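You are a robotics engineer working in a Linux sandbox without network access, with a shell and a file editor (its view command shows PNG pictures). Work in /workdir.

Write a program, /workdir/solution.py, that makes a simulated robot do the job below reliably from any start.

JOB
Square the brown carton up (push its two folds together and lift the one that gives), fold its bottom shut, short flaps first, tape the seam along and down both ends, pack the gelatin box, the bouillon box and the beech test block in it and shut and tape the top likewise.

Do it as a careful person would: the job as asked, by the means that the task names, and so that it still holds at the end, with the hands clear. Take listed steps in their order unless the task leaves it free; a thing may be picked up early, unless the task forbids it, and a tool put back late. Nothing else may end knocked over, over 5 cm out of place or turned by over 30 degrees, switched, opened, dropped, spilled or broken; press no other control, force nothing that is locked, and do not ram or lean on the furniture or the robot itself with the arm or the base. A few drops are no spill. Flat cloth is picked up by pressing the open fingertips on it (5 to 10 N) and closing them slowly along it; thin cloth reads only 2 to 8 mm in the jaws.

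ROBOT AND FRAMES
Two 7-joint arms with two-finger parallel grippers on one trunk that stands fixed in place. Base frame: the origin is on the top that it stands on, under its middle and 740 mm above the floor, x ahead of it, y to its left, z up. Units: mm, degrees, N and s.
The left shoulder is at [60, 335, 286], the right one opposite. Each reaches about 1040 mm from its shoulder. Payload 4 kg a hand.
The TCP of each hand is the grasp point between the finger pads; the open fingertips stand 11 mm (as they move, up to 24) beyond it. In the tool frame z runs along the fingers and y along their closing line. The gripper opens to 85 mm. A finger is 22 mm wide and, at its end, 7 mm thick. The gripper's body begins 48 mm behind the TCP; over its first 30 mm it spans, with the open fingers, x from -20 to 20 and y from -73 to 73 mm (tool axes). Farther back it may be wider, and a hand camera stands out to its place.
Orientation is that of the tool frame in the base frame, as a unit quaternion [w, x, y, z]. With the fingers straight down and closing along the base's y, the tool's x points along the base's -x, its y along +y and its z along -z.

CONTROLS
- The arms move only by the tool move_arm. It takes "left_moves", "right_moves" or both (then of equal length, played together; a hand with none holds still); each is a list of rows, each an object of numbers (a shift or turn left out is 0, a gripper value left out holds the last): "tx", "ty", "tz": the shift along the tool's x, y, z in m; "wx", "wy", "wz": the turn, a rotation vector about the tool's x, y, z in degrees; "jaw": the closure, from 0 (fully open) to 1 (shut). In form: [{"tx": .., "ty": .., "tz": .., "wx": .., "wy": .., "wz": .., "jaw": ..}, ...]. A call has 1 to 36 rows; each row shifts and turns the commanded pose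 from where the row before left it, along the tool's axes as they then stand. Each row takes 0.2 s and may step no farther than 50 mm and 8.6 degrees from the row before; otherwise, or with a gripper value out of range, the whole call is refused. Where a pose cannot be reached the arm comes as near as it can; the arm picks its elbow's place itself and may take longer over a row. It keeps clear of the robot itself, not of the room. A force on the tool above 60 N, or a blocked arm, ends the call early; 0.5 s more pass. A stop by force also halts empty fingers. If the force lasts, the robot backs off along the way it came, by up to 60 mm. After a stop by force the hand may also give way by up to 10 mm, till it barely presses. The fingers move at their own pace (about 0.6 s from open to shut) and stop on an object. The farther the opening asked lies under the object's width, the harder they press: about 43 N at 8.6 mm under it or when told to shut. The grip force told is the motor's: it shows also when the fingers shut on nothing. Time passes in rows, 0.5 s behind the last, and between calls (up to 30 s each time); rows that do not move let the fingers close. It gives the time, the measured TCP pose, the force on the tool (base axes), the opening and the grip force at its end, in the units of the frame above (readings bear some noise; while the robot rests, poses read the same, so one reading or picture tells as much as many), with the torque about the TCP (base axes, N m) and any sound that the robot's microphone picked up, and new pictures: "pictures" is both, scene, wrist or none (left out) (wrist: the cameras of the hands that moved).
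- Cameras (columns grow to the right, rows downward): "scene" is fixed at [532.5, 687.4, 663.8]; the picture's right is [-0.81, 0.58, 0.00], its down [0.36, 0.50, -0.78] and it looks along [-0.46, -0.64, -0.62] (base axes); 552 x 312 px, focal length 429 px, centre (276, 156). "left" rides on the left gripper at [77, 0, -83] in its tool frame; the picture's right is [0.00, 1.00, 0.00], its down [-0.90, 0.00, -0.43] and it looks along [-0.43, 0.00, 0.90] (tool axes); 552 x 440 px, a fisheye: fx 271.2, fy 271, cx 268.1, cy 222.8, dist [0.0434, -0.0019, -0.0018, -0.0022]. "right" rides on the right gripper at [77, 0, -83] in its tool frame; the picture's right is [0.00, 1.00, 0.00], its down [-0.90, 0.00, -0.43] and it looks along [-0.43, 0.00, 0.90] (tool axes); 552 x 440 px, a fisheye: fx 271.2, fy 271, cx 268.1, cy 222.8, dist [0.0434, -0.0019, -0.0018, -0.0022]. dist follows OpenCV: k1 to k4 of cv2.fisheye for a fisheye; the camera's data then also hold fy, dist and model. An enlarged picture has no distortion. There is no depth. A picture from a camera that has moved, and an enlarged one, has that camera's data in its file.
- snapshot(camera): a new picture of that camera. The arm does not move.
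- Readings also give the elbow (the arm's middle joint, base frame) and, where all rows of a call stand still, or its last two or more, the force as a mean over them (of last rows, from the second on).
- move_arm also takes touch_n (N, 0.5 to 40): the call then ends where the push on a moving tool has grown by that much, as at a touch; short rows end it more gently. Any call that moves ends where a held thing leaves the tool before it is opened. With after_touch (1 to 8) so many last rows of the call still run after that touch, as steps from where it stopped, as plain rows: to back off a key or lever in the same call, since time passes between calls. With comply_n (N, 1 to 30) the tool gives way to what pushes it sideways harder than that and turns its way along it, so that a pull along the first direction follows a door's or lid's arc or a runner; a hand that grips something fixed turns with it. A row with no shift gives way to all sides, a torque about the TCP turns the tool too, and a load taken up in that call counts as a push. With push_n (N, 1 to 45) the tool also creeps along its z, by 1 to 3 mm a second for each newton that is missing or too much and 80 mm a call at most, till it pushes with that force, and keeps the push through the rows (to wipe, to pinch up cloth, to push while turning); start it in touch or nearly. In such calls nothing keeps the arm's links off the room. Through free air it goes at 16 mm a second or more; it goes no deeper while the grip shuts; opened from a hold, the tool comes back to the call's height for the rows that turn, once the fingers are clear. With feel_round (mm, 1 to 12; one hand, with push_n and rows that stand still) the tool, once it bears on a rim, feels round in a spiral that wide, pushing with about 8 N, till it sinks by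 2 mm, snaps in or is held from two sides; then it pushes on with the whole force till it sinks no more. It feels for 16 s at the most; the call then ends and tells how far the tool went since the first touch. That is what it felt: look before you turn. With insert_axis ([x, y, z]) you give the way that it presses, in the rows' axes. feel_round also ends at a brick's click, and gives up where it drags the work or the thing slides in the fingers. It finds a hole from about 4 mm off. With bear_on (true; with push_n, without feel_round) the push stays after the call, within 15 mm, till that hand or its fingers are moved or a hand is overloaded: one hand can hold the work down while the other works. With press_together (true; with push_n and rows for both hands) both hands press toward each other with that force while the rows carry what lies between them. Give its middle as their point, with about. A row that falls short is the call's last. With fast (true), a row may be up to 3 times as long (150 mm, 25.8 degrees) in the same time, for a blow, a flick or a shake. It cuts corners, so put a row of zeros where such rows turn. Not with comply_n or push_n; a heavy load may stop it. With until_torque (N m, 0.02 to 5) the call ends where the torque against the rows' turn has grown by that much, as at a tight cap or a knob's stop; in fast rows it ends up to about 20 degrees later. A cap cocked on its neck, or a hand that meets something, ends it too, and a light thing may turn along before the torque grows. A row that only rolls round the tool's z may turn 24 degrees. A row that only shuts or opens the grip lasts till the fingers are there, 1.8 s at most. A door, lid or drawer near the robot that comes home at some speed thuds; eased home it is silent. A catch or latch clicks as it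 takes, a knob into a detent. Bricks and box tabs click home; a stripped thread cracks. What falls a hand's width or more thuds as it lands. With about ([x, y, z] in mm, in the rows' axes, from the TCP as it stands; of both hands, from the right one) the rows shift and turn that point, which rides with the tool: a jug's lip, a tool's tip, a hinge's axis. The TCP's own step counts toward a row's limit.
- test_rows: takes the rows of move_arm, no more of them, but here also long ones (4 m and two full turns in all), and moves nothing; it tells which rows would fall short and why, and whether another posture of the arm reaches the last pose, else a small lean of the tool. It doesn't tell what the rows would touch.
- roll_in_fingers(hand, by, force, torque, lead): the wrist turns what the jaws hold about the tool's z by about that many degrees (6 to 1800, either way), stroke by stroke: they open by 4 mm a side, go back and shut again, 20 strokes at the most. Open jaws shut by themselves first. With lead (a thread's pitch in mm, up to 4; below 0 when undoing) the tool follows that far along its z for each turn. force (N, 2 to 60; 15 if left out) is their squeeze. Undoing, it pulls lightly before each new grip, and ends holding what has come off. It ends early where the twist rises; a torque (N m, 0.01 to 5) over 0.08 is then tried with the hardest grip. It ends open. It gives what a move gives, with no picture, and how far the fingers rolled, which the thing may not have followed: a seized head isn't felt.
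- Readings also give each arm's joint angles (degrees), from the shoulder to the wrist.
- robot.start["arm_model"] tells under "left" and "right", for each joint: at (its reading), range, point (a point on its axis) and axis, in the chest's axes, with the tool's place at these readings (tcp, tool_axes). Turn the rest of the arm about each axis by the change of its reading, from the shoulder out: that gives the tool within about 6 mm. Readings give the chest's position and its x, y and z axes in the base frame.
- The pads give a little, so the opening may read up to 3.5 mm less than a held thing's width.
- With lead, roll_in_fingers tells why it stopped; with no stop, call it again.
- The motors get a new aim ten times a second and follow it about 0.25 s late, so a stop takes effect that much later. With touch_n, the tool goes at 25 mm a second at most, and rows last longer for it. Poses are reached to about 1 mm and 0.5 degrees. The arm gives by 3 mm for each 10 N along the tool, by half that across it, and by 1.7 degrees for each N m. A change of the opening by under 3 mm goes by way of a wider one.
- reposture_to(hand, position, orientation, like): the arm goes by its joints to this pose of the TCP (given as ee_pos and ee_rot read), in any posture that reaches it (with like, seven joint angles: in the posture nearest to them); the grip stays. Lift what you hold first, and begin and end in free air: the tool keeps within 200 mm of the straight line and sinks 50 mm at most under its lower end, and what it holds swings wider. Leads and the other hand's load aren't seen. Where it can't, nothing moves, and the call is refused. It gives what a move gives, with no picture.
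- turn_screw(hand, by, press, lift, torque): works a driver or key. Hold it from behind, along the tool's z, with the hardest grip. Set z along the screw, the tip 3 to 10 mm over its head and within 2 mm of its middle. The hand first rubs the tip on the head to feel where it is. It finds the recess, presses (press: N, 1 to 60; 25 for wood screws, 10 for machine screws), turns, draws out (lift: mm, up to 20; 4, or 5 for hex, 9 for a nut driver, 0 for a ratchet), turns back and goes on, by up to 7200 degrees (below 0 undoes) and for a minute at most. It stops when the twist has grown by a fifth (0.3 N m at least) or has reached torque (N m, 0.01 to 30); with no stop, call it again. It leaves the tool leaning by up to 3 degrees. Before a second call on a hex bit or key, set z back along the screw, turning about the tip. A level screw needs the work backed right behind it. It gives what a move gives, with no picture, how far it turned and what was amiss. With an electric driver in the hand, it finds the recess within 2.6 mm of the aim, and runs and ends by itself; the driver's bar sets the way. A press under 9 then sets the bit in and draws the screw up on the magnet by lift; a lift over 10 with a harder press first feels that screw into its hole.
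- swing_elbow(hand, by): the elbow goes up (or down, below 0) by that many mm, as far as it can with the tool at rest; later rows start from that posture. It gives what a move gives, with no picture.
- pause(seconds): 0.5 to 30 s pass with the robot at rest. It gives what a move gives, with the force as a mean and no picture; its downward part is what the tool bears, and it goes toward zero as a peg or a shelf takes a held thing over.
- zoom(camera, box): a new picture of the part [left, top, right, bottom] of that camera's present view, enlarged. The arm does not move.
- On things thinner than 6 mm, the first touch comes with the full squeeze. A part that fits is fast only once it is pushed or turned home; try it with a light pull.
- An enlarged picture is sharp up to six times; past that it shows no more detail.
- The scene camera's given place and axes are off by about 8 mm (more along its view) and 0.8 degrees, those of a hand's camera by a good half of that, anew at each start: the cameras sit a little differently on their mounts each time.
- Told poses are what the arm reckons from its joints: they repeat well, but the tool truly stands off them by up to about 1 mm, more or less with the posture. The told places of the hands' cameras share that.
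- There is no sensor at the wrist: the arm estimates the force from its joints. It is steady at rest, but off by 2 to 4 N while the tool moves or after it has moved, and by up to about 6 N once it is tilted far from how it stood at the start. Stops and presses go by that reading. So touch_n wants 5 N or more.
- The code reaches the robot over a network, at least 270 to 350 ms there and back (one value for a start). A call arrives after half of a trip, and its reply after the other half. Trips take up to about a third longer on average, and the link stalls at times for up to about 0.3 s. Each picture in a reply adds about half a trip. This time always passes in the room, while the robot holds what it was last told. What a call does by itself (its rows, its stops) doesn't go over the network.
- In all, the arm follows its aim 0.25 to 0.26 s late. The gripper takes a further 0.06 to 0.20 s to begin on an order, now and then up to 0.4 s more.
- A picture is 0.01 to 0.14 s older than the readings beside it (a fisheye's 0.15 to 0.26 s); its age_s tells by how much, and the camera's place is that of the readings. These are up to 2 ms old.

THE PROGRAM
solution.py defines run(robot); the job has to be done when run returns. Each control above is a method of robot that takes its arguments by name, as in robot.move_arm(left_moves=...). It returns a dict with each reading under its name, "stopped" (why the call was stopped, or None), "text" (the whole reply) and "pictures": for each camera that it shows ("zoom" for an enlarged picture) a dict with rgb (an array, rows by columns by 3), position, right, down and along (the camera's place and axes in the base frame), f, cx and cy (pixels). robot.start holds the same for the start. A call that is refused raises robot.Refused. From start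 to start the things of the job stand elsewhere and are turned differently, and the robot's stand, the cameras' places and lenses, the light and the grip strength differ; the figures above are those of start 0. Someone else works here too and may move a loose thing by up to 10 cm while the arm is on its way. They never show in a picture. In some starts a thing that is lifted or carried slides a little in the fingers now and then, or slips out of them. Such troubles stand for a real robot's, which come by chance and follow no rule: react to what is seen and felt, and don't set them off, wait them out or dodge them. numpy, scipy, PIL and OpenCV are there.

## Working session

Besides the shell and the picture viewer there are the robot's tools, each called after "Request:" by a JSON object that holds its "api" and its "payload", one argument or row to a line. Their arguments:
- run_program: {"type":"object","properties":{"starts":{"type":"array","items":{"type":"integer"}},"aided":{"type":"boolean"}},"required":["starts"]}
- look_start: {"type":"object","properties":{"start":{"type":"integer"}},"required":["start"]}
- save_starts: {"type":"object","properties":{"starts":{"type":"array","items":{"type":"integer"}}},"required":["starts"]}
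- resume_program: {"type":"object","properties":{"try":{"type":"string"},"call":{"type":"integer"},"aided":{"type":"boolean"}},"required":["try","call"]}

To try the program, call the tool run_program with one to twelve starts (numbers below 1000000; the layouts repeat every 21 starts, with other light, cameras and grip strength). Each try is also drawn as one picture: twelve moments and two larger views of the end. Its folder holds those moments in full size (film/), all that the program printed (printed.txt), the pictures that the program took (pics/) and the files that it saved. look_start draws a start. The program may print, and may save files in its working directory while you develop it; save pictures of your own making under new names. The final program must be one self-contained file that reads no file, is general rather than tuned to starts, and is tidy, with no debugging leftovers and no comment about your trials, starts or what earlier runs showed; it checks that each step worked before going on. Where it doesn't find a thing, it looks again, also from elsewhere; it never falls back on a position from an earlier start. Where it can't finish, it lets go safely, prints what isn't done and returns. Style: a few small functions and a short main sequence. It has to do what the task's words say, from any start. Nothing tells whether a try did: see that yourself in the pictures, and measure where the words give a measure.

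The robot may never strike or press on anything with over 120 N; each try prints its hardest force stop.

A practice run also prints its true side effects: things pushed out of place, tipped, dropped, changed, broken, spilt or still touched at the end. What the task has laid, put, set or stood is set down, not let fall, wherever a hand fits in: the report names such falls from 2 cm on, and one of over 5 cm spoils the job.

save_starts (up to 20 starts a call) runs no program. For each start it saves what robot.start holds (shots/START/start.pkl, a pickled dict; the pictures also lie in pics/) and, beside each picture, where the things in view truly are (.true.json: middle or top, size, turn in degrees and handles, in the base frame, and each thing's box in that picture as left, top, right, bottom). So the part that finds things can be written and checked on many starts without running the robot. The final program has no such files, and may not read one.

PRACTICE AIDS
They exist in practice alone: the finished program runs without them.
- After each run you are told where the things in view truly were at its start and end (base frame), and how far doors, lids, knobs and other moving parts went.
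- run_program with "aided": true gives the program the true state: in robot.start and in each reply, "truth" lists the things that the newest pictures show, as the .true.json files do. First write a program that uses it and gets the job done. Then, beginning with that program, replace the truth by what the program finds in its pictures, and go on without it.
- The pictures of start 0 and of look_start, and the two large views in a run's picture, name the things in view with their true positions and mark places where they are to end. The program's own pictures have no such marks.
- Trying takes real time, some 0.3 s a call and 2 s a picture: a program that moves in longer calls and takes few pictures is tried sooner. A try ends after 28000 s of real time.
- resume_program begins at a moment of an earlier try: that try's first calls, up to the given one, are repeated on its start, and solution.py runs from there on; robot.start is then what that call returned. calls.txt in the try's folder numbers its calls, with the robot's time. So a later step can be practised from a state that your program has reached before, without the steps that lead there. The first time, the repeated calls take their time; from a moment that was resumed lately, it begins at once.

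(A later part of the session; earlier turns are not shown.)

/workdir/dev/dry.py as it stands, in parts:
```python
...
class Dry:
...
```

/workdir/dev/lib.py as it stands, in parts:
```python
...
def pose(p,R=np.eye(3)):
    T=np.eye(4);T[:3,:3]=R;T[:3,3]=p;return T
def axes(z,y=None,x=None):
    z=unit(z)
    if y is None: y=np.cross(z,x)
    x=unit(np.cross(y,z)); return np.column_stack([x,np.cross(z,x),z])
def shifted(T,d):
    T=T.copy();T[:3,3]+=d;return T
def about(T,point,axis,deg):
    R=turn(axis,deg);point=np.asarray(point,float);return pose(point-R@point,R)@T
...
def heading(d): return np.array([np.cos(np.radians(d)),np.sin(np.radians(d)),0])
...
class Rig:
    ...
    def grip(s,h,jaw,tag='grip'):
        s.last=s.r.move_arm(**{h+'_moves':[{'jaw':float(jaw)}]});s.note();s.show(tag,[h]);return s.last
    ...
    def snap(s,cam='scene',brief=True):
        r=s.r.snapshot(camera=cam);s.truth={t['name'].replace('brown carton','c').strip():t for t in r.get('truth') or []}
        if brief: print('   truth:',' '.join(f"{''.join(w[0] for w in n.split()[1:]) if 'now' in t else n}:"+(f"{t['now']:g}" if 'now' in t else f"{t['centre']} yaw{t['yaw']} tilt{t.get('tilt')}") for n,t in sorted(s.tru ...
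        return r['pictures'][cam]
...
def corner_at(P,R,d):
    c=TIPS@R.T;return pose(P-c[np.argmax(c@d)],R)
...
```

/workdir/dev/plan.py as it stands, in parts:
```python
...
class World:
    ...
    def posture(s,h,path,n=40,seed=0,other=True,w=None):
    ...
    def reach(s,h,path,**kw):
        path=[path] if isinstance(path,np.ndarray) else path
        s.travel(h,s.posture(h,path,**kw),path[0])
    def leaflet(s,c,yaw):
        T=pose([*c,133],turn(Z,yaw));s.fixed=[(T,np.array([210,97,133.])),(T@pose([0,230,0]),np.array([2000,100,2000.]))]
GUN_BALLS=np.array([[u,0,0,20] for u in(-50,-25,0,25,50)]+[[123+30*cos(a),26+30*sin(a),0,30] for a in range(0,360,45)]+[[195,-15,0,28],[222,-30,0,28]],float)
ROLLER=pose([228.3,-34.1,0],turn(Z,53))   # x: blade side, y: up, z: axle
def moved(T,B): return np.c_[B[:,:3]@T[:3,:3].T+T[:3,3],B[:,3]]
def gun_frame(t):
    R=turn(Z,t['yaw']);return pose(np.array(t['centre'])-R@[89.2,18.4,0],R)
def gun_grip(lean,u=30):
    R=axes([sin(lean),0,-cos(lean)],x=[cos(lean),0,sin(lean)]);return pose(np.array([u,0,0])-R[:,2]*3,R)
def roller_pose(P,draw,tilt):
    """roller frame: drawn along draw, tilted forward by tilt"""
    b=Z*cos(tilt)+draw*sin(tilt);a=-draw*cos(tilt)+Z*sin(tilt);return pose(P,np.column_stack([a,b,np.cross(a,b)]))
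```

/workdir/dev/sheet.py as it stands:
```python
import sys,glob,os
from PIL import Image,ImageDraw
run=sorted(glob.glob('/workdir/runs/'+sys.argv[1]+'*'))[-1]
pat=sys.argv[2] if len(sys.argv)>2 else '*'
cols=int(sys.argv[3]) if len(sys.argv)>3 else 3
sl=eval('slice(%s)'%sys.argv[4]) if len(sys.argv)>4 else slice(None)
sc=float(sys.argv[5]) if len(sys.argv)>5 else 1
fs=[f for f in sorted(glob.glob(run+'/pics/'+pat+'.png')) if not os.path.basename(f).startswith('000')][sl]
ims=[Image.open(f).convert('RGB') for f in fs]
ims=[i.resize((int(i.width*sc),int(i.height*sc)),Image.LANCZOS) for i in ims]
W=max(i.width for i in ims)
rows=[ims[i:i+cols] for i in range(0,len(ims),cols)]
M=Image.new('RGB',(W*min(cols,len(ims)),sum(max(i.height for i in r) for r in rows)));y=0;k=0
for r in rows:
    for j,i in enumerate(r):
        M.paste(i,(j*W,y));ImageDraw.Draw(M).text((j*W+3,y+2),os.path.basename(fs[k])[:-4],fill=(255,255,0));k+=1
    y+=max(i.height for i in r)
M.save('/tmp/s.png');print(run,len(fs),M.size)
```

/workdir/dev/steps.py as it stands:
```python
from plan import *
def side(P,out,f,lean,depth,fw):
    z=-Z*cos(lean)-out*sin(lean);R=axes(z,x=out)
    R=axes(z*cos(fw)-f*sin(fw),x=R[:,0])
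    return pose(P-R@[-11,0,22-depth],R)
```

View /tmp/s.png

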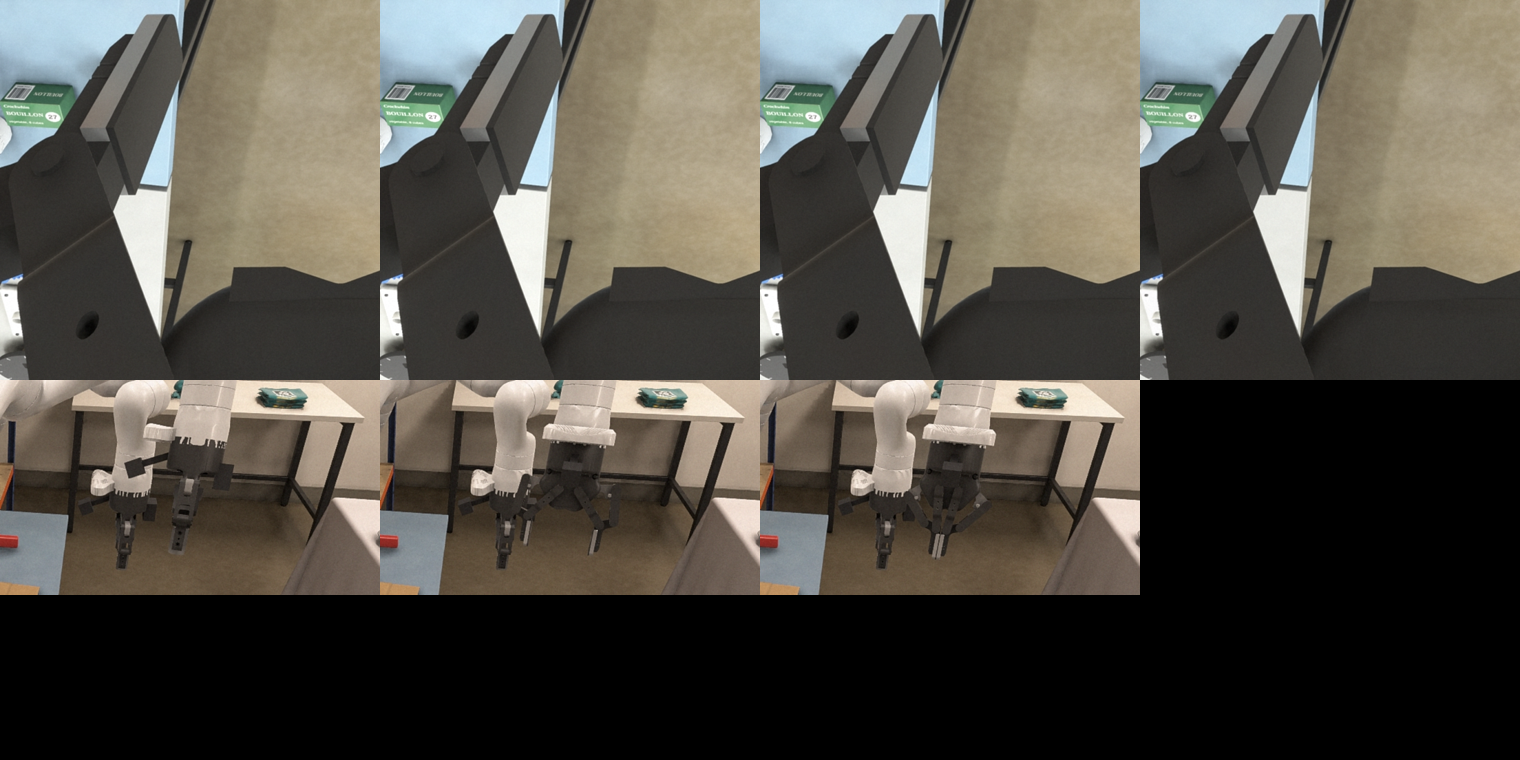

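```bash
cd /workdir; python3 dev/sheet.py 003 '*zoom' 3 '0,None' 0.9
```

```text
/workdir/runs/003_start12 3 (1488, 280)
```

View /tmp/s.png

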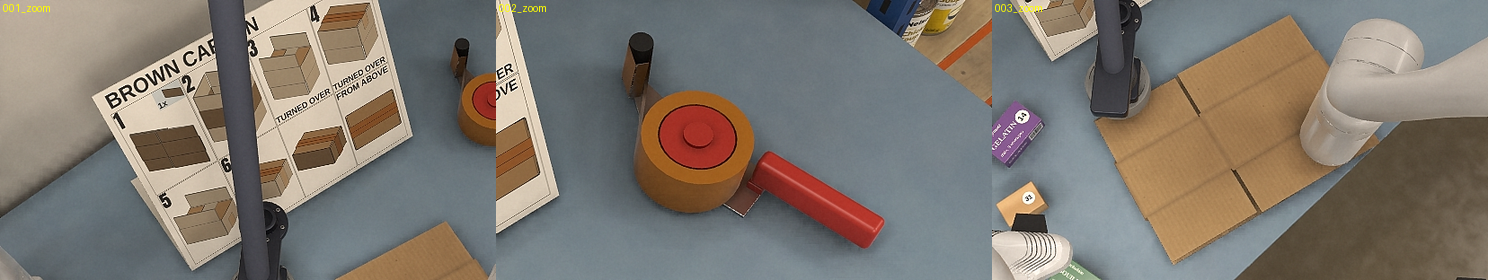

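```bash
cd /workdir; cat > /tmp/site.py <<'E'
import sys
sys.path.insert(0,'/workdir/dev')
from steps import *
from dry import Dry
import io,contextlib
g=Rig(Dry('0'));W=World(g);W.leaflet([-250,160],90)
H=gun_grip(45);W.load['left']=moved(inv(H),GUN_BALLS)
def stroke(C,d,Ht):
    t=lambda s,z,tilt:roller_pose(C+s*d+(Ht+z)*Z,d,tilt)@inv(ROLLER)@H
    return [t(-150,-55,-22),t(-126,-55,-22),t(-126,12,-22),t(0,12,-22),t(126,12,20),t(126,-78,20),t(126,-78,-10),t(150,-78,-10)]
for C in([225,-70,0],[235,-110,0]):
  for hd in(0,12,25,40):
    print(C,hd,end=' ')
    for Ht in(105,181):
        b=io.StringIO()
        with contextlib.redirect_stdout(b):
            try: W.posture('left',stroke(np.array(C,float),heading(hd),Ht),other=False,w=22,n=25)
            except Exception as e: pass
        print(b.getvalue().strip()[19:],end=' | ')
    print()
E
cp /tmp/site.py /tmp/site1.py; rm /tmp/site.py; python3 /tmp/site1.py
```

```text
[225, -70, 0] 0 ([-40.2, -11.8, -89.1, 138.8,  94. , -47. ,  99.5]), 6, 14) | ([-10. , -18.4, -53.5, 129. , 109.4, -58. ,  77.5]), 16, 25) | 
[225, -70, 0] 12 ([  39.9,    2.1,  -37.3,  139. , -121.8,   12. ,  -66.8]), 6, 46) | ([   8.8,   48.8, -122. ,  128.6,  -97.1,  -60.6,  -89.2]), 16, 60) | 
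[225, -70, 0] 25 ([ -25.5,  -19.8,  -94.5,  134.6, -106.5,   21.7, -101.1]), 9, 19) | ([  7.3, -13.3, -66.6, 125.1, 132.8, -17.5,  20.3]), 19, 28) | 
[225, -70, 0] 40 ([ -53.3,  -13. , -139.7,  127.6,   94.2,   10.4,   43.1]), 8, 15) | ([137.1,   1.1,  41.7, 121.1,  55.4,  26.4,  84. ]), 13, 24) | 
[235, -110, 0] 0 ([   1.6,   23.3,  -79.9,  133.2,  -28.6,    0.7, -139.6]), 12, 55) | ([ 21.1,  -3.4, -41.1, 124.3, 118.4, -36.1,  65.8]), 19, 66) | 
[235, -110, 0] 12 ([ 57.6,   6.9, -20.7, 133.4,  57.2, -10.4, 114.2]), 12, 50) | ([ 11.5,  -3.3, -60.8, 123.4, 126. , -20.8,  43.4]), 22, 60) | 
[235, -110, 0] 25 ([148.5,  52. , 108.1, 131.6,  81.8, -62.3,  61.1]), 4, 29) | ([ -23.2,  -32.9,  -74.9,  119.9,  -77.9,   43.6, -134. ]), 24, 43) | 
[235, -110, 0] 40 ([139.6,  20.6,  58.4, 123.9,  40.5,   1.5,  93.6]), 8, 6) | ([ -36.2,  -14.4, -115.9,  113. ,    8.8,   16.1,  130.5]), 19, 9) | 
```

```bash
cd /workdir; cat runs/025*/calls.txt | tail -n 3| tr '\n' ';'; cat >> dev/steps.py <<'E'
def on_flap(hinge,inward,a,r,R,thick=4):
    n=-inward*cos(a)+Z*sin(a)
    return corner_at(hinge+r*(Z*cos(a)+inward*sin(a))+thick*n,R,-n)
E
cat > solution.py <<'E'
import sys,os
sys.path.insert(0,'/workdir/dev')
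from steps import *
def run(robot):
    g=Rig(robot,'025');t0=time.time();W=World(g);W.leaflet([-250,160],90)
    C0=np.array([242.5,-4.5,0]);C=np.array([228,-75,0.])
    g.go(left=[shifted(g.aim['left'],30*Y),shifted(g.aim['left'],40*Y+120*X+100*Z)],right=[shifted(g.aim['right'],-30*Y+10*Z),shifted(g.aim['right'],-120*Y+120*X+100*Z)],tag=None)
    W.loose['c']=(pose(C0+126*Z),np.array([80,115,126.]))
    T=pose(C0+111.5*Y+238*Z,axes(-Z,x=X))
    path=[shifted(about(T,C0,Z,-a),(C-C0)*max(0,a-60)/30+2*Z*sin(2*a)) for a in np.linspace(0,90,10)]
    R=axes(-Z,x=X);F=lambda a:on_flap(C+110*X+173*Z,-X,a,58,R)
    W.reach('left',[shifted(T,50*Z)]+path)
    g.go(left=T,tag=None);g.grip('left',1);g.go(left=path,deg=5);g.go(left=path[-1],jaw=0.5,tag=None)
    g.go(left=shifted(path[-1],60*Z),tag=None);g.go(left=g.aim['left'],right=g.aim['right'],jaw=1,tag=None);g.snap('left')
    W.loose['c']=(pose(C+126*Z),np.array([115,80,126.]))
    W.reach('left',[shifted(F(0),15*X),F(90),F(135)])
    for a1 in (45,90,110,130,150):
        g.go(left=[F(a) for a in np.linspace(0,a1,15)],touch_n=14);g.snap('left');st=g.last['stopped']
        g.go(left=[F(a) for a in np.linspace(min(a1,90),0,8)],tag=None);g.snap('left')
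        if st: break
    print(time.time()-t0)
E
python3 dev/dry.py 025:61 | cut -c1-170 | grep -v truth | tail -14
```

```text
59 143.9 s move_arm;60 144.3 s snapshot;61 144.8 s snapshot;posture left (array([-54.9, -25.5, -75. , 109.7, -25.1,  78.5, -13.2]), 28, 82)
travel 3 hops 12s t=158 l p=[242.5 107.  288. ] err=[0. 0. 0.],0.0 F=[-0.4  2.6  2. ] w=49.6 q=[-55 -25 -75 110 -25  78 -13] 
grip t=160 l p=[242.5 107.  238. ] err=[0. 0. 0.],0.0 F=[-0.4  2.6  2. ] w=0.0 q=[-60 -27 -82 117 -28  70 -10] 
go t=165 l p=[339.5 -75.  238. ] err=[ 0. -0.  0.],0.0 F=[-0.4  2.6  2. ] w=0.0 q=[ -98  -35 -130   81  -27   76   60] 
posture left (array([-107.6,  -33.2, -140.6,   76.8,  -20.8,   77.2,  -33.1]), 33, 85)
travel 2 hops 8s t=176 l p=[368.  -70.  254.7] err=[0. 0. 0.],0.0 F=[-0.4  2.6  2. ] w=0.0 q=[-108  -33 -141   77  -21   77  -33] 
go t=180 l p=[310.8 -70.  240.5] err=[0. 0. 0.],0.0 F=[-0.4  2.6  2. ] w=0.0 q=[-100  -30 -140   85  -20   72  -38] 
go t=186 l p=[269.  -70.  200.7] err=[0. 0. 0.],0.0 F=[-0.4  2.6  2. ] w=0.0 q=[ -94  -30 -140   94  -20   64  -41] 
go t=192 l p=[271.1 -70.  180.6] err=[0. 0. 0.],0.0 F=[-0.4  2.6  2. ] w=0.0 q=[ -95  -31 -141   96  -22   61  -39] 
go t=198 l p=[280.  -70.  162.5] err=[0. 0. 0.],0.0 F=[-0.4  2.6  2. ] w=0.0 q=[ -97  -33 -142   96  -23   59  -37] 
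go t=205 l p=[294.5 -70.  148.5] err=[0. 0. 0.],0.0 F=[-0.4  2.6  2. ] w=0.0 q=[ -99  -35 -143   96  -24   58  -35] 
0.7631351947784424
```

Request:
{"api": "resume_program", "payload": {
  "try": "025_start0",
  "call": 61,
  "aided": true
}}

```text
start 0: the program ran to its end; ended at 227 s after 33 calls; force stops 0; side effects: none; picture: runs/026_start0/film.png
truly, at the start (base frame, mm): brown carton middle [142.0, 80.0, 2.0], turned 90.0 degrees; gelatin box middle [57.0, -193.0, 15.0], turned -5.0 degrees; brown carton inside top [187.0, 80.0, 79.0], turned 90.0 degrees; bouillon box middle [163.0, -244.0, 16.0], turned 6.0 degrees; beech test block middle [262.0, -197.0, 18.0], turned 138.0 degrees; brown carton front bottom flap middle [231.0, 80.0, 2.0], turned to 0.0 degrees (shut 90.0, open 0.0); brown carton back bottom flap middle [231.0, 230.0, 11.0], turned to 0.0 degrees (shut 90.0, open 0.0); brown carton left bottom flap middle [227.0, 45.0, 8.0], turned to 0.0 degrees (shut 90.0, open 0.0); brown carton right bottom flap middle [227.0, 265.0, 4.0], turned to -0.0 degrees (shut 90.0, open 0.0)
truly, at the end (base frame, mm): brown carton middle [160.0, -188.0, 127.0], turned 27.0 degrees; gelatin box middle [12.0, -206.0, 15.0], turned 7.0 degrees; bouillon box middle [163.0, -244.0, 16.0], turned 6.0 degrees; beech test block middle [247.0, -214.0, 18.0], turned 171.0 degrees; brown carton right bottom flap middle [249.0, -61.0, 211.0], turned to -0.2 degrees (shut 90.0, open 0.0); brown carton right wall middle [249.0, -61.0, 127.0], turned to 69.7 degrees (shut 90.0, open 0.0); brown carton front bottom flap middle [160.0, -188.0, 215.0], turned to 0.0 degrees (shut 90.0, open 0.0); brown carton back bottom flap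 middle [140.0, -36.0, 215.0], turned to 0.1 degrees (shut 90.0, open 0.0); brown carton right top flap middle [249.0, -61.0, 42.0], turned to -0.0 degrees (shut 90.0, open 0.0); brown carton back wall middle [140.0, -36.0, 127.0], turned to 110.3 degrees (shut 90.0, open 0.0); brown carton front top flap middle [160.0, -187.0, 38.0], turned to 1.5 degrees (shut 90.0, open 0.0); brown carton left bottom flap middle [50.0, -163.0, 211.0], turned to 0.0 degrees (shut 90.0, open 0.0); brown carton back top flap middle [139.0, -36.0, 38.0], turned to -0.4 degrees (shut 90.0, open 0.0); brown carton left wall middle [50.0, -163.0, 127.0], turned to 69.7 degrees (shut 90.0, open 0.0)
truly, parts that move: brown carton front bottom flap turns from 90 (shut) to 0 (open) degrees: 0 at the start, 0 to 0 on the way, 0 at the end; brown carton back bottom flap turns from 90 (shut) to 0 (open) degrees: 0 at the start, 0 to 0.1 on the way, 0.1 at the end; brown carton left bottom flap turns from 90 (shut) to 0 (open) degrees: 0 at the start, 0 to 0 on the way, 0 at the end; brown carton right bottom flap turns from 90 (shut) to 0 (open) degrees: -0 at the start, -0.5 to 3.3 on the way, -0.2 at the end; brown carton right wall turns from 90 (shut) to 0 (open) degrees: 81.1 at the start, 69.7 to 90.1 on the way, 69.7 at the end; brown carton left wall turns from 90 (shut) to 0 (open) degrees: 81.1 at the start, 69.7 to 90.1 on the way, 69.7 at the end; brown carton right top flap turns from 90 (shut) to 0 (open) degrees: -0 at the start, -0 to -0 on the way, -0 at the end; brown carton back wall turns from 90 (shut) to 0 (open) degrees: 98.9 at the start, 89.9 to 110.3 on the way, 110.3 at the end
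,   77.2,  -33.1]), 33, 85)
hop off [-122.7  -18.8 -120.6   72.7   -9.9   67.1  -23.7] [-119.9  -20.4 -114.7   72.8  -13.8   67.5  -20.7]
hop off [-107.6  -33.2 -140.6   76.8  -20.8   77.2  -33.1] [-104.4  -34.7 -134.8   76.7  -24.    78.3  -30.9]
travel 2 hops 8s t=179 l p=[366.8 -70.8 253.2] err=[-1.2 -0.8 -1.5],0.4 F=[ 2.1 -1.4  0.6] w=0.0 q=[-104  -35 -135   77  -24   78  -31]
go t=183 l p=[310.2 -70.  240.1] err=[-0.6  0.  -0.4],0.0 F=[ 1.6 -0.6  0.9] w=0.0 q=[ -96  -31 -134   85  -23   73  -35]
   truth: c:[202.0, -185.0, 127.0] yaw22.0 tilt90 bbf:0.1 fbf:0 lbf:0 rbf:1.5 btf:0 ftf:0.9 ltf:0.3 rtf:-0 bw:107.3 lw:72.7 rw:72.7
   truth: c:[202.0, -185.0, 127.0] yaw22.0 tilt90 bbf:0.1 fbf:0 lbf:0 rbf:1.5 btf:0 ftf:0.9 ltf:0.3 rtf:-0 bw:107.3 lw:72.7 rw:72.7
go t=192 l p=[269.  -69.9 201. ] err=[0.  0.1 0.3],0.1 F=[1.4 0.5 1.1] w=0.0 q=[ -90  -31 -133   94  -24   66  -37]
   truth: c:[163.0, -188.0, 127.0] yaw27.0 tilt90 bbf:0.1 fbf:0 lbf:0 rbf:3.3 btf:0.1 ftf:0.7 ltf:0.6 rtf:-0 bw:109.2 lw:70.8 rw:70.8
   truth: c:[163.0, -188.0, 127.0] yaw27.0 tilt90 bbf:0.1 fbf:0 lbf:0 rbf:1.2 btf:0.1 ftf:0.7 ltf:0.6 rtf:-0 bw:109.2 lw:70.8 rw:70.8
go t=201 l p=[271.  -69.7 180.9] err=[-0.1  0.3  0.3],0.2 F=[ 1.2 -1.1  2.2] w=0.0 q=[ -92  -33 -135   95  -25   63  -36]
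   truth: c:[160.0, -187.0, 127.0] yaw28.0 tilt90 bbf:0.1 fbf:0 lbf:0 rbf:2.2 btf:0.1 ftf:0.7 ltf:0.7 rtf:-0 bw:110.1 lw:69.9 rw:69.9
   truth: c:[160.0, -187.0, 127.0] yaw28.0 tilt90 bbf:0.1 fbf:0 lbf:0 rbf:1.5 btf:0.1 ftf:0.7 ltf:0.7 rtf:-0 bw:110.1 lw:69.9 rw:69.9
go t=212 l p=[280.5 -69.8 165.1] err=[0.5 0.2 2.6],0.2 F=[0.3 0.6 5.8] w=0.0 q=[ -94  -34 -136   96  -27   61  -34]
   truth: c:[161.0, -188.0, 127.0] yaw28.0 tilt90 bbf:0.1 fbf:0 lbf:0 rbf:0.2 btf:0.1 ftf:0.9 ltf:0.7 rtf:-0 bw:110.2 lw:69.8 rw:69.8
   truth: c:[160.0, -188.0, 127.0] yaw28.0 tilt90 bbf:0.1 fbf:0 lbf:0 rbf:0.2 btf:0.1 ftf:0.9 ltf:0.7 rtf:-0 bw:110.2 lw:69.8 rw:69.8
go t=223 l p=[285.7 -70.6 165.2] err=[-8.8 -0.6 16.7],0.7 F=[0.  0.2 4.7] w=0.0 q=[ -94  -35 -136   95  -28   61  -33] stopped in row 15 (left hand): the force on the tool changed by as much as was asked; the commanded pose now lies on the row's line, as far along as the tool got
   truth: c:[162.0, -188.0, 128.0] yaw27.0 tilt90 bbf:0.1 fbf:0 lbf:0 rbf:-0.5 btf:-0.4 ftf:1.6 ltf:0.7 rtf:-0 bw:110.3 lw:69.7 rw:69.7
   truth: c:[160.0, -188.0, 127.0] yaw27.0 tilt90 bbf:0.1 fbf:0 lbf:0 rbf:-0.2 btf:-0.4 ftf:1.5 ltf:0.7 rtf:-0 bw:110.3 lw:69.7 rw:69.7
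193.01951503753662
```

```bash
cd /workdir; head -8 runs/026*/printed.txt | cut -c1-200; cat runs/026*/calls.txt | sed -n 61,76p | tr '\n' ';'
```

```text
posture left (array([-54.9, -25.5, -75. , 109.7, -25.1,  78.5, -13.2]), 28, 82)
travel 3 hops 12s t=159 l p=[242.5 106.8 287.6] err=[ 0.  -0.2 -0.4],0.2 F=[1.2 0.3 0.2] w=49.6 q=[-54 -25 -76 110 -24  78 -14]
grip t=162 l p=[242.2 107.1 238.1] err=[-0.3  0.1  0.1],0.3 F=[ 1.  -1.5  0.7] w=3.7 q=[-60 -26 -83 117 -28  69 -11]
go t=167 l p=[339.3 -74.7 237.7] err=[-0.2  0.3 -0.3],0.2 F=[ 1.1 -0.9  0. ] w=3.7 q=[ -98  -36 -129   82  -28   76   60]
   truth: c:[233.0, -184.0, 127.0] yaw18.0 tilt90 bbf:0.1 fbf:0 lbf:0 rbf:-0 btf:0 ftf:0.9 ltf:0.1 rtf:-0 bw:107.5 lw:72.5 rw:72.5
posture left (array([-107.6,  -33.2, -140.6,   76.8,  -20.8,   77.2,  -33.1]), 33, 85)
hop off [-122.7  -18.8 -120.6   72.7   -9.9   67.1  -23.7] [-119.9  -20.4 -114.7   72.8  -13.8   67.5  -20.7]
hop off [-107.6  -33.2 -140.6   76.8  -20.8   77.2  -33.1] [-104.4  -34.7 -134.8   76.7  -24.    78.3  -30.9]
61 144.8 s snapshot;62 146.9 s move_arm;63 150.6 s reposture_to;64 153.8 s reposture_to;65 159.2 s reposture_to;66 160.4 s move_arm;67 162.1 s move_arm;68 167.0 s move_arm;69 168.4 s move_arm;70 169.8 s move_arm;71 171.2 s move_arm;72 171.6 s snapshot;73 176.9 s reposture_to;74 178.8 s reposture_to;75 183.1 s move_arm;76 183.4 s snapshot;
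```

```bash
cd /workdir; cat > solution.py <<'E'
import sys,os
sys.path.insert(0,'/workdir/dev')
from steps import *
def run(robot):
    g=Rig(robot,'025');t0=time.time();W=World(g);W.leaflet([-250,160],90)
    C=np.array([242.5,-4.5,0])
    g.go(left=[shifted(g.aim['left'],30*Y),shifted(g.aim['left'],40*Y+120*X+100*Z)],right=[shifted(g.aim['right'],-30*Y+10*Z),shifted(g.aim['right'],-120*Y+120*X+100*Z)],tag=None)
    g.go(left=g.aim['left'],right=g.aim['right'],jaw=0.7,tag=None)
    W.loose['c']=(pose(C+126*Z),np.array([80,115,126.]))
    F=lambda s,a:on_flap(C+s*110*Y+173*Z,-s*Y,a,55,axes(-Z*cos(12)-s*Y*sin(12),x=s*Y))
    W.reach('left',[shifted(F(1,0),20*Y),F(1,90),F(1,135)])
    W.reach('right',[shifted(F(-1,0),-20*Y),F(-1,90),F(-1,135)])
    def both(A,**kw): g.go(left=[F(1,a) for a in A],right=[F(-1,a) for a in A],**kw)
    a0=0
    for a1 in (15,45,90,110,130,145):
        both(np.linspace(a0,a1,12),**({'touch_n':14} if a1>90 else {}));g.snap('left');st=g.last['stopped']
        a0=max(0,a1-70)
        both(np.linspace(a1 if not st else 100,a0,8),tag=None);g.snap('left')
        if st: break
    g.snap('scene')
    print(time.time()-t0)
E
python3 dev/dry.py 025:61 | cut -c1-170 | grep -v truth | sed -n '1,4p;15,16p'
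```

```text
posture left (array([-39.1, -16.6, -55.4, 125.7, 151.6, -63.5,  87.3]), 17, 117)
travel 2 hops 8s t=155 l p=[237.5 145.2 248.9] err=[0. 0. 0.],0.0 F=[-0.4  2.6  2. ] w=25.5 q=[-39 -17 -55 126 152 -64  87] 
posture right (array([132.3,  23.1, 128.5, 127.9, 147.9, -69.9, 100.6]), 14, 80)
travel 6 hops 24s t=179 r p=[ 247.5 -154.2  248.9] err=[0. 0. 0.],0.0 F=[ 3.  -2.3 -1.4] w=25.5 q=[132  23 129 128 148 -70 101] 
go t=210 l p=[237.5  64.8 155.7] err=[ 0.  0. -0.],0.0 F=[-0.4  2.6  2. ] w=25.5 q=[ -81  -19 -113  130  138  -43   87] 
go t=210 r p=[247.5 -73.8 155.7] err=[ 0. -0.  0.],0.0 F=[ 3.  -2.3 -1.4] w=25.5 q=[109  25  84 133 131 -50  97] 
```

Request:
{"api": "resume_program", "payload": {
  "try": "025_start0",
  "call": 61,
  "aided": true
}}

```text
start 0: the program ran to its end; ended at 218 s after 34 calls; force stops 0; side effects: none; picture: runs/027_start0/film.png
truly, at the start (base frame, mm): brown carton middle [142.0, 80.0, 2.0], turned 90.0 degrees; gelatin box middle [57.0, -193.0, 15.0], turned -5.0 degrees; brown carton inside top [187.0, 80.0, 79.0], turned 90.0 degrees; bouillon box middle [163.0, -244.0, 16.0], turned 6.0 degrees; beech test block middle [262.0, -197.0, 18.0], turned 138.0 degrees; brown carton front bottom flap middle [231.0, 80.0, 2.0], turned to 0.0 degrees (shut 90.0, open 0.0); brown carton back bottom flap middle [231.0, 230.0, 11.0], turned to 0.0 degrees (shut 90.0, open 0.0); brown carton left bottom flap middle [227.0, 45.0, 8.0], turned to 0.0 degrees (shut 90.0, open 0.0); brown carton right bottom flap middle [227.0, 265.0, 4.0], turned to -0.0 degrees (shut 90.0, open 0.0)
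truly, at the end (base frame, mm): brown carton middle [320.0, -5.0, 127.0], turned 92.0 degrees; gelatin box middle [57.0, -193.0, 15.0], turned -5.0 degrees; brown carton inside top [244.0, -8.0, 171.0], turned 92.0 degrees; bouillon box middle [163.0, -244.0, 16.0], turned 6.0 degrees; beech test block middle [262.0, -197.0, 18.0], turned 138.0 degrees; brown carton left bottom flap middle [248.0, -79.0, 182.0], turned to 77.0 degrees (shut 90.0, open 0.0); brown carton right bottom flap middle [239.0, 70.0, 182.0], turned to 77.4 degrees (shut 90.0, open 0.0); brown carton left wall middle [248.0, -117.0, 127.0], turned to 87.4 degrees (shut 90.0, open 0.0); brown carton right wall middle [239.0, 107.0, 127.0], turned to 87.4 degrees (shut 90.0, open 0.0); brown carton back bottom flap middle [167.0, -5.0, 215.0], turned to 0.0 degrees (shut 90.0, open 0.0); brown carton front bottom flap middle [320.0, -5.0, 215.0], turned to -0.0 degrees (shut 90.0, open 0.0); brown carton back wall middle [167.0, -5.0, 127.0], turned to 92.6 degrees (shut 90.0, open 0.0); brown carton left top flap middle [248.0, -117.0, 42.0], turned to 0.0 degrees (shut 90.0, open 0.0); brown carton right top flap middle [239.0, 107.0, 42.0], turned to -0.0 degrees (shut 90.0, open 0.0); brown carton front top flap middle [320.0, -5.0, 38.0], turned to 0.8 degrees (shut 90.0, open 0.0)
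truly, parts that move: brown carton front bottom flap turns from 90 (shut) to 0 (open) degrees: 0 at the start, 0 to 0 on the way, -0 at the end; brown carton back bottom flap turns from 90 (shut) to 0 (open) degrees: 0 at the start, 0 to 0.1 on the way, 0 at the end; brown carton left bottom flap turns from 90 (shut) to 0 (open) degrees: 0 at the start, 0 to 140.5 on the way, 77 at the end; brown carton right bottom flap turns from 90 (shut) to 0 (open) degrees: -0 at the start, -0 to 141.2 on the way, 77.4 at the end; brown carton right wall turns from 90 (shut) to 0 (open) degrees: 88.7 at the start, 87.3 to 89.4 on the way, 87.4 at the end; brown carton left wall turns from 90 (shut) to 0 (open) degrees: 88.7 at the start, 87.3 to 89.4 on the way, 87.4 at the end; brown carton left top flap turns from 90 (shut) to 0 (open) degrees: 0 at the start, 0 to 0 on the way, 0 at the end; brown carton right top flap turns from 90 (shut) to 0 (open) degrees: -0 at the start, -0 to -0 on the way, -0 at the end
w=25.5 q=[-50 -12 -81 122 153 -56  73]
go t=182 r p=[247.5 -95.1 235.8] err=[ 0.  -1.   0.2],0.2 F=[ 1.4 -3.1 -0.5] w=25.5 q=[126  27 113 126 141 -68  95]
   truth: c:[320.0, -5.0, 127.0] yaw91.0 tilt90 bbf:0.1 fbf:0 lbf:43.1 rbf:42.9 ftf:1.2 ltf:0 rtf:-0 bw:90.7 lw:89.3 rw:89.3
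   truth: c:[320.0, -5.0, 127.0] yaw91.0 tilt90 bbf:0.1 fbf:0 lbf:20 rbf:19.9 btf:0.3 ftf:1.2 ltf:0 rtf:-0 bw:90.7 lw:89.3 rw:89.3
go t=189 l p=[237.5  44.8 202.5] err=[0.  0.1 0. ],0.3 F=[1.  1.4 4.8] w=25.5 q=[-68 -20 -99 122 143 -54  79]
go t=189 r p=[247.4 -53.8 202.6] err=[-0.1 -0.1  0.1],0.0 F=[-0.8  0.6  3. ] w=25.5 q=[119  29  98 126 134 -63  93]
   truth: c:[320.0, -5.0, 126.0] yaw91.0 tilt90 bbf:0.1 fbf:0 lbf:87.7 rbf:87.7 ftf:1.1 ltf:0 rtf:-0 bw:91.1 lw:88.9 rw:88.9
   truth: c:[320.0, -6.0, 127.0] yaw91.0 tilt90 bbf:0.1 fbf:0 lbf:45.1 rbf:45.2 ftf:1.1 ltf:0 rtf:-0 bw:91.5 lw:88.5 rw:88.5
go t=197 l p=[238.   46.1 184.2] err=[ 0.5 -0.5  0.8],0.2 F=[ 0.8 -2.   4.8] w=25.5 q=[ -72  -21 -103  124  139  -51   83]
go t=197 r p=[247.8 -55.2 183.5] err=[0.3 0.4 0.1],0.3 F=[-0.3 -0.7  1. ] w=25.5 q=[116  28  93 128 132 -59  95]
   truth: c:[321.0, -5.0, 126.0] yaw91.0 tilt90 bbf:0.1 fbf:0 lbf:107 rbf:106.4 btf:0.6 ftf:1.1 ltf:0 rtf:-0 bw:92 lw:88 rw:88
   truth: c:[320.0, -6.0, 127.0] yaw91.0 tilt90 bbf:0.1 fbf:0 lbf:56.5 rbf:56.2 ftf:1 ltf:0 rtf:-0 bw:92.1 lw:87.9 rw:87.9
go t=206 l p=[237.6  54.7 166.4] err=[ 0.1 -0.3  0.2],0.1 F=[ 2.3 -2.9  2.7] w=25.5 q=[ -76  -21 -107  128  137  -48   87]
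go t=206 r p=[247.4 -63.8 166.3] err=[-0.1  0.2  0.1],0.3 F=[-0.9  2.3 -1.4] w=25.5 q=[112  28  90 131 130 -56  98]
   truth: c:[321.0, -6.0, 127.0] yaw92.0 tilt90 bbf:0.1 fbf:0 lbf:125.7 rbf:126.9 btf:0.8 ftf:1 ltf:0 rtf:-0 bw:92.6 lw:87.4 rw:87.4
   truth: c:[321.0, -6.0, 127.0] yaw92.0 tilt90 bbf:0 fbf:0 lbf:67.2 rbf:67.7 ftf:0.9 ltf:0 rtf:-0 bw:92.6 lw:87.4 rw:87.4
go t=214 l p=[237.3  64.5 155.6] err=[-0.2 -0.3 -0.1],0.1 F=[ 2.9 -3.5  2.6] w=25.5 q=[ -79  -21 -109  130  135  -46   91]
go t=214 r p=[247.5 -73.4 155.5] err=[ 0.   0.4 -0.2],0.3 F=[0.5 3.1 1.2] w=25.5 q=[110  28  87 133 128 -53 101]
   truth: c:[321.0, -5.0, 127.0] yaw92.0 tilt90 bbf:0 fbf:-0 lbf:140.5 rbf:141.2 btf:0.8 ftf:0.8 ltf:0 rtf:-0 bw:92.7 lw:87.3 rw:87.3
   truth: c:[320.0, -5.0, 127.0] yaw92.0 tilt90 bbf:0 fbf:-0 lbf:77 rbf:77.4 ftf:0.8 ltf:0 rtf:-0 bw:92.6 lw:87.4 rw:87.4
   truth: c:[320.0, -5.0, 127.0] yaw92.0 tilt90 bbf:0 fbf:-0 lbf:77 rbf:77.4 ftf:0.8 ltf:0 rtf:-0 bw:92.6 lw:87.4 rw:87.4
175.9989767074585
```

```bash
cd /workdir; tail -1 runs/027*/calls.txt; cat > solution.py <<'E'
import sys,os
sys.path.insert(0,'/workdir/dev')
from steps import *
def run(robot):
    g=Rig(robot,'027');t0=time.time();W=World(g);W.leaflet([-250,160],90)
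    W.fixed.append((pose([0,1260,0]),np.array([2000,500,2000.])))
    C0=np.array([243.5,-5,0]);C=np.array([228,-72,0.])
    g.go(left=shifted(g.aim['left'],130*Z),right=shifted(g.aim['right'],100*Z),tag=None)
    g.go(left=shifted(g.aim['left'],[80,150,0]),tag=None)
    W.loose['c']=(pose(C0+126*Z),np.array([80,115,126.]))
    T=pose(C0+76.5*heading(2)+240*Z,axes(-Z,x=heading(92)))
    path=[shifted(about(T,C0,Z,-a),(C-C0)*max(0,a-62)/30+min(1,3*sin(a*180/92))*3*Z) for a in np.linspace(0,92,10)]
    W.reach('right',[shifted(T,50*Z)]+path)
    g.go(right=T,tag=None);g.grip('right',1);g.go(right=path,deg=5,tag=None);g.go(right=path[-1],jaw=0.5,tag=None)
    g.go(right=shifted(path[-1],60*Z),tag=None);g.go(left=g.aim['left'],jaw=0.5,tag=None);g.snap('right')
    W.loose['c']=(pose(C+126*Z),np.array([115,80,126.]))
    F=lambda s,a:on_flap(C+s*75*Y+177*Z,-s*Y,a,50,axes(-Z*cos(20)-s*Y*sin(20),x=s*Y),thick=1)
    W.reach('right',[shifted(F(-1,0),-20*Y),F(-1,90)])
    W.reach('left',[shifted(F(1,0),20*Y),F(1,90)])
    def both(A,**kw): g.go(left=[F(1,a) for a in A],right=[F(-1,a) for a in A],**kw)
    for a0,a1 in((0,20),(20,50),(50,80),(80,91)):
        both(np.linspace(a0,a1,6));g.snap('left')
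    both(np.linspace(91,20,8),tag=None);g.snap('left');g.snap('scene')
    g.go(left=shifted(g.aim['left'],60*Z),right=shifted(g.aim['right'],60*Z),jaw={'left':0.35,'right':0.25},tag=None)
    G=gun_frame({'centre':[98,501,29.],'yaw':-170});H=gun_grip(45);T=G@H
    W.loose['gun']=(G@pose([89,18,0]),np.array([155,63,30.]))
    W.reach('left',[shifted(T,80*Z),T,shifted(T,100*Z+150*X)])
    g.go(left=T,step=15,tag=None);g.grip('left',1)
    g.go(left=[shifted(T,20*Z),shifted(T,100*Z+150*X)],step=15,tag=None)
    hold=lambda z:corner_at(C+70*X+(181+z-4)*Z,axes(-Z*cos(35)-X*sin(35),x=X),-Z)@pose([0,5,0])
    W.reach('right',[hold(70),hold(0)])
    g.go(right=hold(10),step=8);g.snap('right');g.go(right=hold(-5),step=3);g.snap('right');g.snap('scene')
    print(time.time()-t0)
E
python3 dev/dry.py 027:95 | cut -c1-170 | grep -v truth | grep -e SHORT -e posture -e travel; python3 dev/dry.py 027:95 | cut -c1-170 | grep -v truth | tail -2
```

```text
95 218.1 s snapshot
posture right (array([ -93.9,  -23.3, -125.3,   89.4,  -19.3,   77.4,   62.6]), 23, 95)
travel 4 hops 16s t=237 r p=[320.   -2.3 290. ] err=[0. 0. 0.],0.0 F=[ 0.7 -0.6 -0.4] w=25.5 q=[ -94  -23 -125   89  -19   77   63] 
posture right (array([-23.3, -14.2, -26.4, 132.7, -29.9,  62.6, -77.9]), 11, 90)
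travel 2 hops 8s t=256 r p=[ 233.  -186.4  245.5] err=[0. 0. 0.],0.0 F=[ 0.7 -0.6 -0.4] w=42.5 q=[-23 -14 -26 133 -30  63 -78] 
posture left (array([-45.4, -15.9, -75.3, 123.9, 139.8, -56.2,  81.1]), 21, 86)
travel 1 hops 4s t=260 l p=[223.   42.4 245.5] err=[0. 0. 0.],0.0 F=[1.3 0.6 0.5] w=42.5 q=[-45 -16 -75 124 140 -56  81] 
posture left (array([ -14.4,   41.8,   33.3,  118.1,    4.8,   62.9, -145.8]), 24, 132)
travel 4 hops 16s t=288 l p=[155.2 529.8 111.1] err=[0. 0. 0.],0.0 F=[1.3 0.6 0.5] w=55.2 q=[ -14   42   33  118    5   63 -146] 
posture right (array([  4.6,  37. , -46.2,  83.5,  -0.3,  93.2, -50. ]), 24, 161)
travel 1 hops 4s t=299 r p=[302.6 -72.  272.7] err=[0. 0. 0.],0.0 F=[ 0.7 -0.6 -0.4] w=63.8 q=[  5  37 -46  83   0  93 -50] 
go t=303 r p=[302.6 -72.  197.7] err=[-0.  0.  0.],0.0 F=[ 0.7 -0.6 -0.4] w=63.8 q=[  5  42 -44  90   3  82 -49] 
1.157449722290039
```

Request:
{"api": "resume_program", "payload": {
  "try": "027_start0",
  "call": 95,
  "aided": true
}}

```text
start 0: the program ran to its end; ended at 325 s after 46 calls; force stops 0; side effects: loan tape gun is still touched; picture: runs/028_start0/film.png
truly, at the start (base frame, mm): brown carton middle [142.0, 80.0, 2.0], turned 90.0 degrees; gelatin box middle [57.0, -193.0, 15.0], turned -5.0 degrees; brown carton inside top [187.0, 80.0, 79.0], turned 90.0 degrees; bouillon box middle [163.0, -244.0, 16.0], turned 6.0 degrees; beech test block middle [262.0, -197.0, 18.0], turned 138.0 degrees; brown carton front bottom flap middle [231.0, 80.0, 2.0], turned to 0.0 degrees (shut 90.0, open 0.0); brown carton back bottom flap middle [231.0, 230.0, 11.0], turned to 0.0 degrees (shut 90.0, open 0.0); brown carton left bottom flap middle [227.0, 45.0, 8.0], turned to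 0.0 degrees (shut 90.0, open 0.0); brown carton right bottom flap middle [227.0, 265.0, 4.0], turned to -0.0 degrees (shut 90.0, open 0.0)
truly, at the end (base frame, mm): gelatin box middle [57.0, -193.0, 15.0], turned -5.0 degrees; brown carton inside top [1093.0, -1.0, -661.0], turned 97.0 degrees; bouillon box middle [163.0, -244.0, 16.0], turned 6.0 degrees; beech test block middle [264.0, -221.0, 18.0], turned 150.0 degrees; red tape gun middle [248.0, 502.0, 129.0], turned -170.0 degrees
truly, parts that move: brown carton front bottom flap turns from 90 (shut) to 0 (open) degrees: 0 at the start, 0 to 15 on the way, 9.4 at the end; brown carton back bottom flap turns from 90 (shut) to 0 (open) degrees: 0 at the start, 0 to 15 on the way, 11.2 at the end; brown carton left bottom flap turns from 90 (shut) to 0 (open) degrees: 0 at the start, 0 to 140.5 on the way, 76.8 at the end; brown carton right bottom flap turns from 90 (shut) to 0 (open) degrees: -0 at the start, -0 to 141.2 on the way, 78 at the end; brown carton right wall turns from 90 (shut) to 0 (open) degrees: 88.7 at the start, 87.3 to 90 on the way, 89.5 at the end; brown carton left wall turns from 90 (shut) to 0 (open) degrees: 88.7 at the start, 87.3 to 90 on the way, 89.5 at the end; brown carton left top flap turns from 90 (shut) to 0 (open) degrees: 0 at the start, -1.2 to 0 on the way, -1.2 at the end; brown carton right top flap turns from 90 (shut) to 0 (open) degrees: -0 at the start, -0 to -0 on the way, -0 at the end
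.9 F=[0.6 8.9 0.9] w=43.2 q=[-63 -19 -96 119 136 -57  80] stops so far: 1 stopped in row 4 (right hand): the arm was blocked; the commanded pose is now the measured one
go t=275 r p=[ 236.4 -177.8  226.5] err=[  3.4 -82.1  13.8],8.9 F=[ 2.1 -9.1 -0.7] w=43.9 q=[-51 -20 -57 131 148 -64 104] stops so far: 1 stopped in row 4 (right hand): the arm was blocked; the commanded pose is now the measured one
   truth: c:[232.0, -168.0, 126.0] yaw0.0 tilt90 bbf:14.3 fbf:11.4 lbf:79.1 rbf:78.7 btf:-1.7 ftf:3.8 ltf:0 rtf:-0 bw:90 lw:90 rw:90
go t=277 l p=[225.6 -26.4 233. ] err=[ 2.6 22.8 29.8],1.9 F=[ 1.   9.5 13.6] w=43.9 q=[ -66  -22 -100  117  133  -58   80] stops so far: 2 stopped in row 4 (right hand): the arm was blocked; the commanded pose is now the measured one
go t=277 r p=[ 238.2 -196.6  216.6] err=[   5.2 -101.8   13.4],16.8 F=[  4.3 -13.   -0.6] w=45.2 q=[-52 -18 -63 130 156 -60  99] stops so far: 2 stopped in row 4 (right hand): the arm was blocked; the commanded pose is now the measured one
   truth: c:[234.0, -188.0, 126.0] yaw1.0 tilt90 bbf:14.9 fbf:11.8 lbf:79.3 rbf:79.1 btf:-6.1 ftf:8.4 ltf:-0.2 rtf:-0 bw:90 lw:89.9 rw:90
   truth: c:[243.0, -195.0, 124.0] yaw5.0 tilt88 bbf:10.2 fbf:11.5 lbf:79.3 rbf:78 btf:-2.7 ftf:12.5 ltf:-1.2 rtf:-0 bw:90.7 lw:89.3 rw:89.3
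   truth: bbf:10 fbf:10.9 lbf:79 rbf:78 btf:-2.7 ftf:11.6 ltf:-1.2 rtf:-0 bw:90.7 lw:89.3 rw:89.3
posture left (array([ -14.4,   41.8,   33.3,  118.1,    4.8,   62.9, -145.8]), 24, 132)
hop off [-36.4  11.3 -29.6 114.   72.   -0.6 -37.5] [-37.4  11.5 -30.5 114.   66.1  -1.  -31.5]
travel 4 hops 15s t=297 l p=[155.5 529.9 111.4] err=[0.3 0.1 0.3],0.2 F=[-0.5 -0.2 -1.2] w=54.7 q=[ -14   42   35  118    4   63 -145] stops so far: 3
grip t=300 l p=[155.3 529.7  31.2] err=[ 0.1 -0.1  0.1],0.3 F=[-1.9 -0.5  0.3] w=22.1 q=[ -16   54   31  118   -1   52 -144] stops so far: 3
posture right (array([ -0.9,  42.2, -59.7,  83.3,   6.6,  93.5, -58.4]), 23, 158)
hop off [ -0.9  42.2 -59.7  83.3   6.6  93.5 -58.4] [  0.3  40.9 -56.3  83.3   4.6  93.4 -55.9]
travel 4 hops 15s t=319 r p=[302.7 -72.2 272.4] err=[ 0.1 -0.2 -0.3],0.2 F=[1.6 2.  1.6] w=63.9 q=[  0  41 -56  83   5  93 -56] stops so far: 3
go t=321 r p=[302.2 -72.3 212.6] err=[-0.4 -0.3 -0.1],0.2 F=[ 2.5  1.  -0.4] w=63.9 q=[  1  45 -54  89   8  85 -55] stops so far: 3
   truth: 
go t=324 r p=[302.4 -72.  197.9] err=[-0.2  0.   0.2],0.2 F=[ 2.5  1.5 -0.5] w=63.9 q=[  1  46 -54  90   8  83 -55] stops so far: 3
   truth: 
   truth: 
253.29801177978516
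```

```bash
cd /workdir; grep -v -e posture -e 'hop off' runs/028*/printed.txt | head -12 | cut -c1-200; cat runs/028*/calls.txt | sed -n 96,120p | tr '\n' ';'
```

```text
travel 4 hops 16s t=238 r p=[319.7  -1.9 289.8] err=[-0.3  0.4 -0.2],0.1 F=[0.7 0.1 0.6] w=25.5 q=[ -91  -25 -121   89  -22   78   65]
grip t=240 r p=[320.   -2.2 239.9] err=[ 0.   0.1 -0.1],0.1 F=[ 2.   0.1 -1.8] w=3.7 q=[ -93  -27 -123   96  -24   70   67]
   truth: c:[225.0, -148.0, 127.0] yaw0.0 tilt90 bbf:0 fbf:0 lbf:76.8 rbf:77.3 btf:0.8 ftf:0.7 ltf:0 rtf:-0 bw:92.6 lw:87.4 rw:87.4
travel 4 hops 15s t=266 r p=[ 232.6 -186.7  245.2] err=[-0.4 -0.3 -0.3],0.2 F=[ 1.9  1.6 -1.4] w=42.8 q=[-50 -19 -43 132 145 -70 114]
travel 1 hops 3s t=269 l p=[223.1  42.4 245.7] err=[ 0.1 -0.   0.2],0.3 F=[ 0.6 -0.2  1.4] w=42.8 q=[-44 -14 -76 124 142 -55  79]
go t=271 l p=[222.   12.1 243.7] err=[-1.   6.8  0.9],0.9 F=[-2.  19.   8.5] w=43.5 q=[-54 -16 -88 120 140 -55  77]
go t=271 r p=[ 235.8 -155.8  244. ] err=[ 2.8 -6.5  1.2],1.2 F=[  3.  -19.8  -0.5] w=43.2 q=[-50 -20 -51 131 142 -68 107]
   truth: c:[229.0, -149.0, 126.0] yaw-1.0 tilt90 bbf:13.4 fbf:13.4 lbf:77.5 rbf:77.9 btf:1.3 ftf:0.5 ltf:0 rtf:-0 bw:90.1 lw:89.9 rw:89.9
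go t=273 l p=[223.5  -4.6 240.5] err=[ 0.5 11.6 12.1],1.5 F=[-5.6 37.5 36.5] w=45.9 q=[-61 -18 -94 119 137 -57  79]
go t=273 r p=[ 237.6 -170.3  233.6] err=[  4.6 -42.5   5.2],6.5 F=[  9.7 -42.4  33.7] w=47.3 q=[-50 -20 -54 130 147 -65 104]
   truth: c:[229.0, -164.0, 125.0] yaw-1.0 tilt90 bbf:14.8 fbf:14.9 lbf:78.5 rbf:78.6 btf:-10.1 ftf:12 ltf:0 rtf:-0 bw:90.1 lw:89.9 rw:89.9
go t=275 l p=[223.9  -5.9 235.6] err=[ 0.9 42.4 22.9],1.9 F=[0.6 8.9 0.9] w=43.2 q=[-63 -19 -96 119 136 -57  80] stops so far: 1 stopped in row 4 (right hand): the arm was blocked; the commanded pose 
96 220.0 s move_arm;97 222.0 s move_arm;98 226.2 s reposture_to;99 229.9 s reposture_to;100 233.9 s reposture_to;101 237.7 s reposture_to;102 238.9 s move_arm;103 240.4 s move_arm;104 246.8 s move_arm;105 248.2 s move_arm;106 249.5 s move_arm;107 250.7 s move_arm;108 251.0 s snapshot;109 256.3 s reposture_to;110 261.3 s reposture_to;111 263.8 s reposture_to;112 265.8 s reposture_to;113 268.6 s reposture_to;114 270.6 s move_arm;115 270.9 s snapshot;116 273.1 s move_arm;117 273.4 s snapshot;118 275.1 s move_arm;119 275.5 s snapshot;120 277.2 s move_arm;
```

```bash
cd /workdir; python3 - <<'E'
s=open('solution.py').read()
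s=s.replace("    g.go(left=shifted(g.aim['left'],130*Z),right","""    F=lambda s,a:on_flap(C0+s*110*Y+173*Z,-s*Y,a,55,axes(-Z*cos(12)-s*Y*sin(12),x=s*Y))
    def both(A,**kw): g.go(left=[F(1,a) for a in A],right=[F(-1,a) for a in A],**kw)
    both(np.linspace(80,140,8),tag=None);both(np.linspace(140,168,8),touch_n=15);g.snap('left')
    both(np.linspace(150,75,8),tag=None);g.snap('left')
    g.go(left=shifted(g.aim['left'],130*Z),right""")
s=s.replace("both(np.linspace(a0,a1,6));g.snap('left')","both(np.linspace(a0,a1,6),touch_n=15);g.snap('left')\n        if g.last['stopped']: return")
s=s.replace("((0,20),(20,50),(50,80),(80,91))","((0,50),(50,91))")
open('solution.py','w').write(s)
E
python3 dev/dry.py 027:95 | cut -c1-170 | grep -v truth | grep -c -e SHORT
```

```text
0
```

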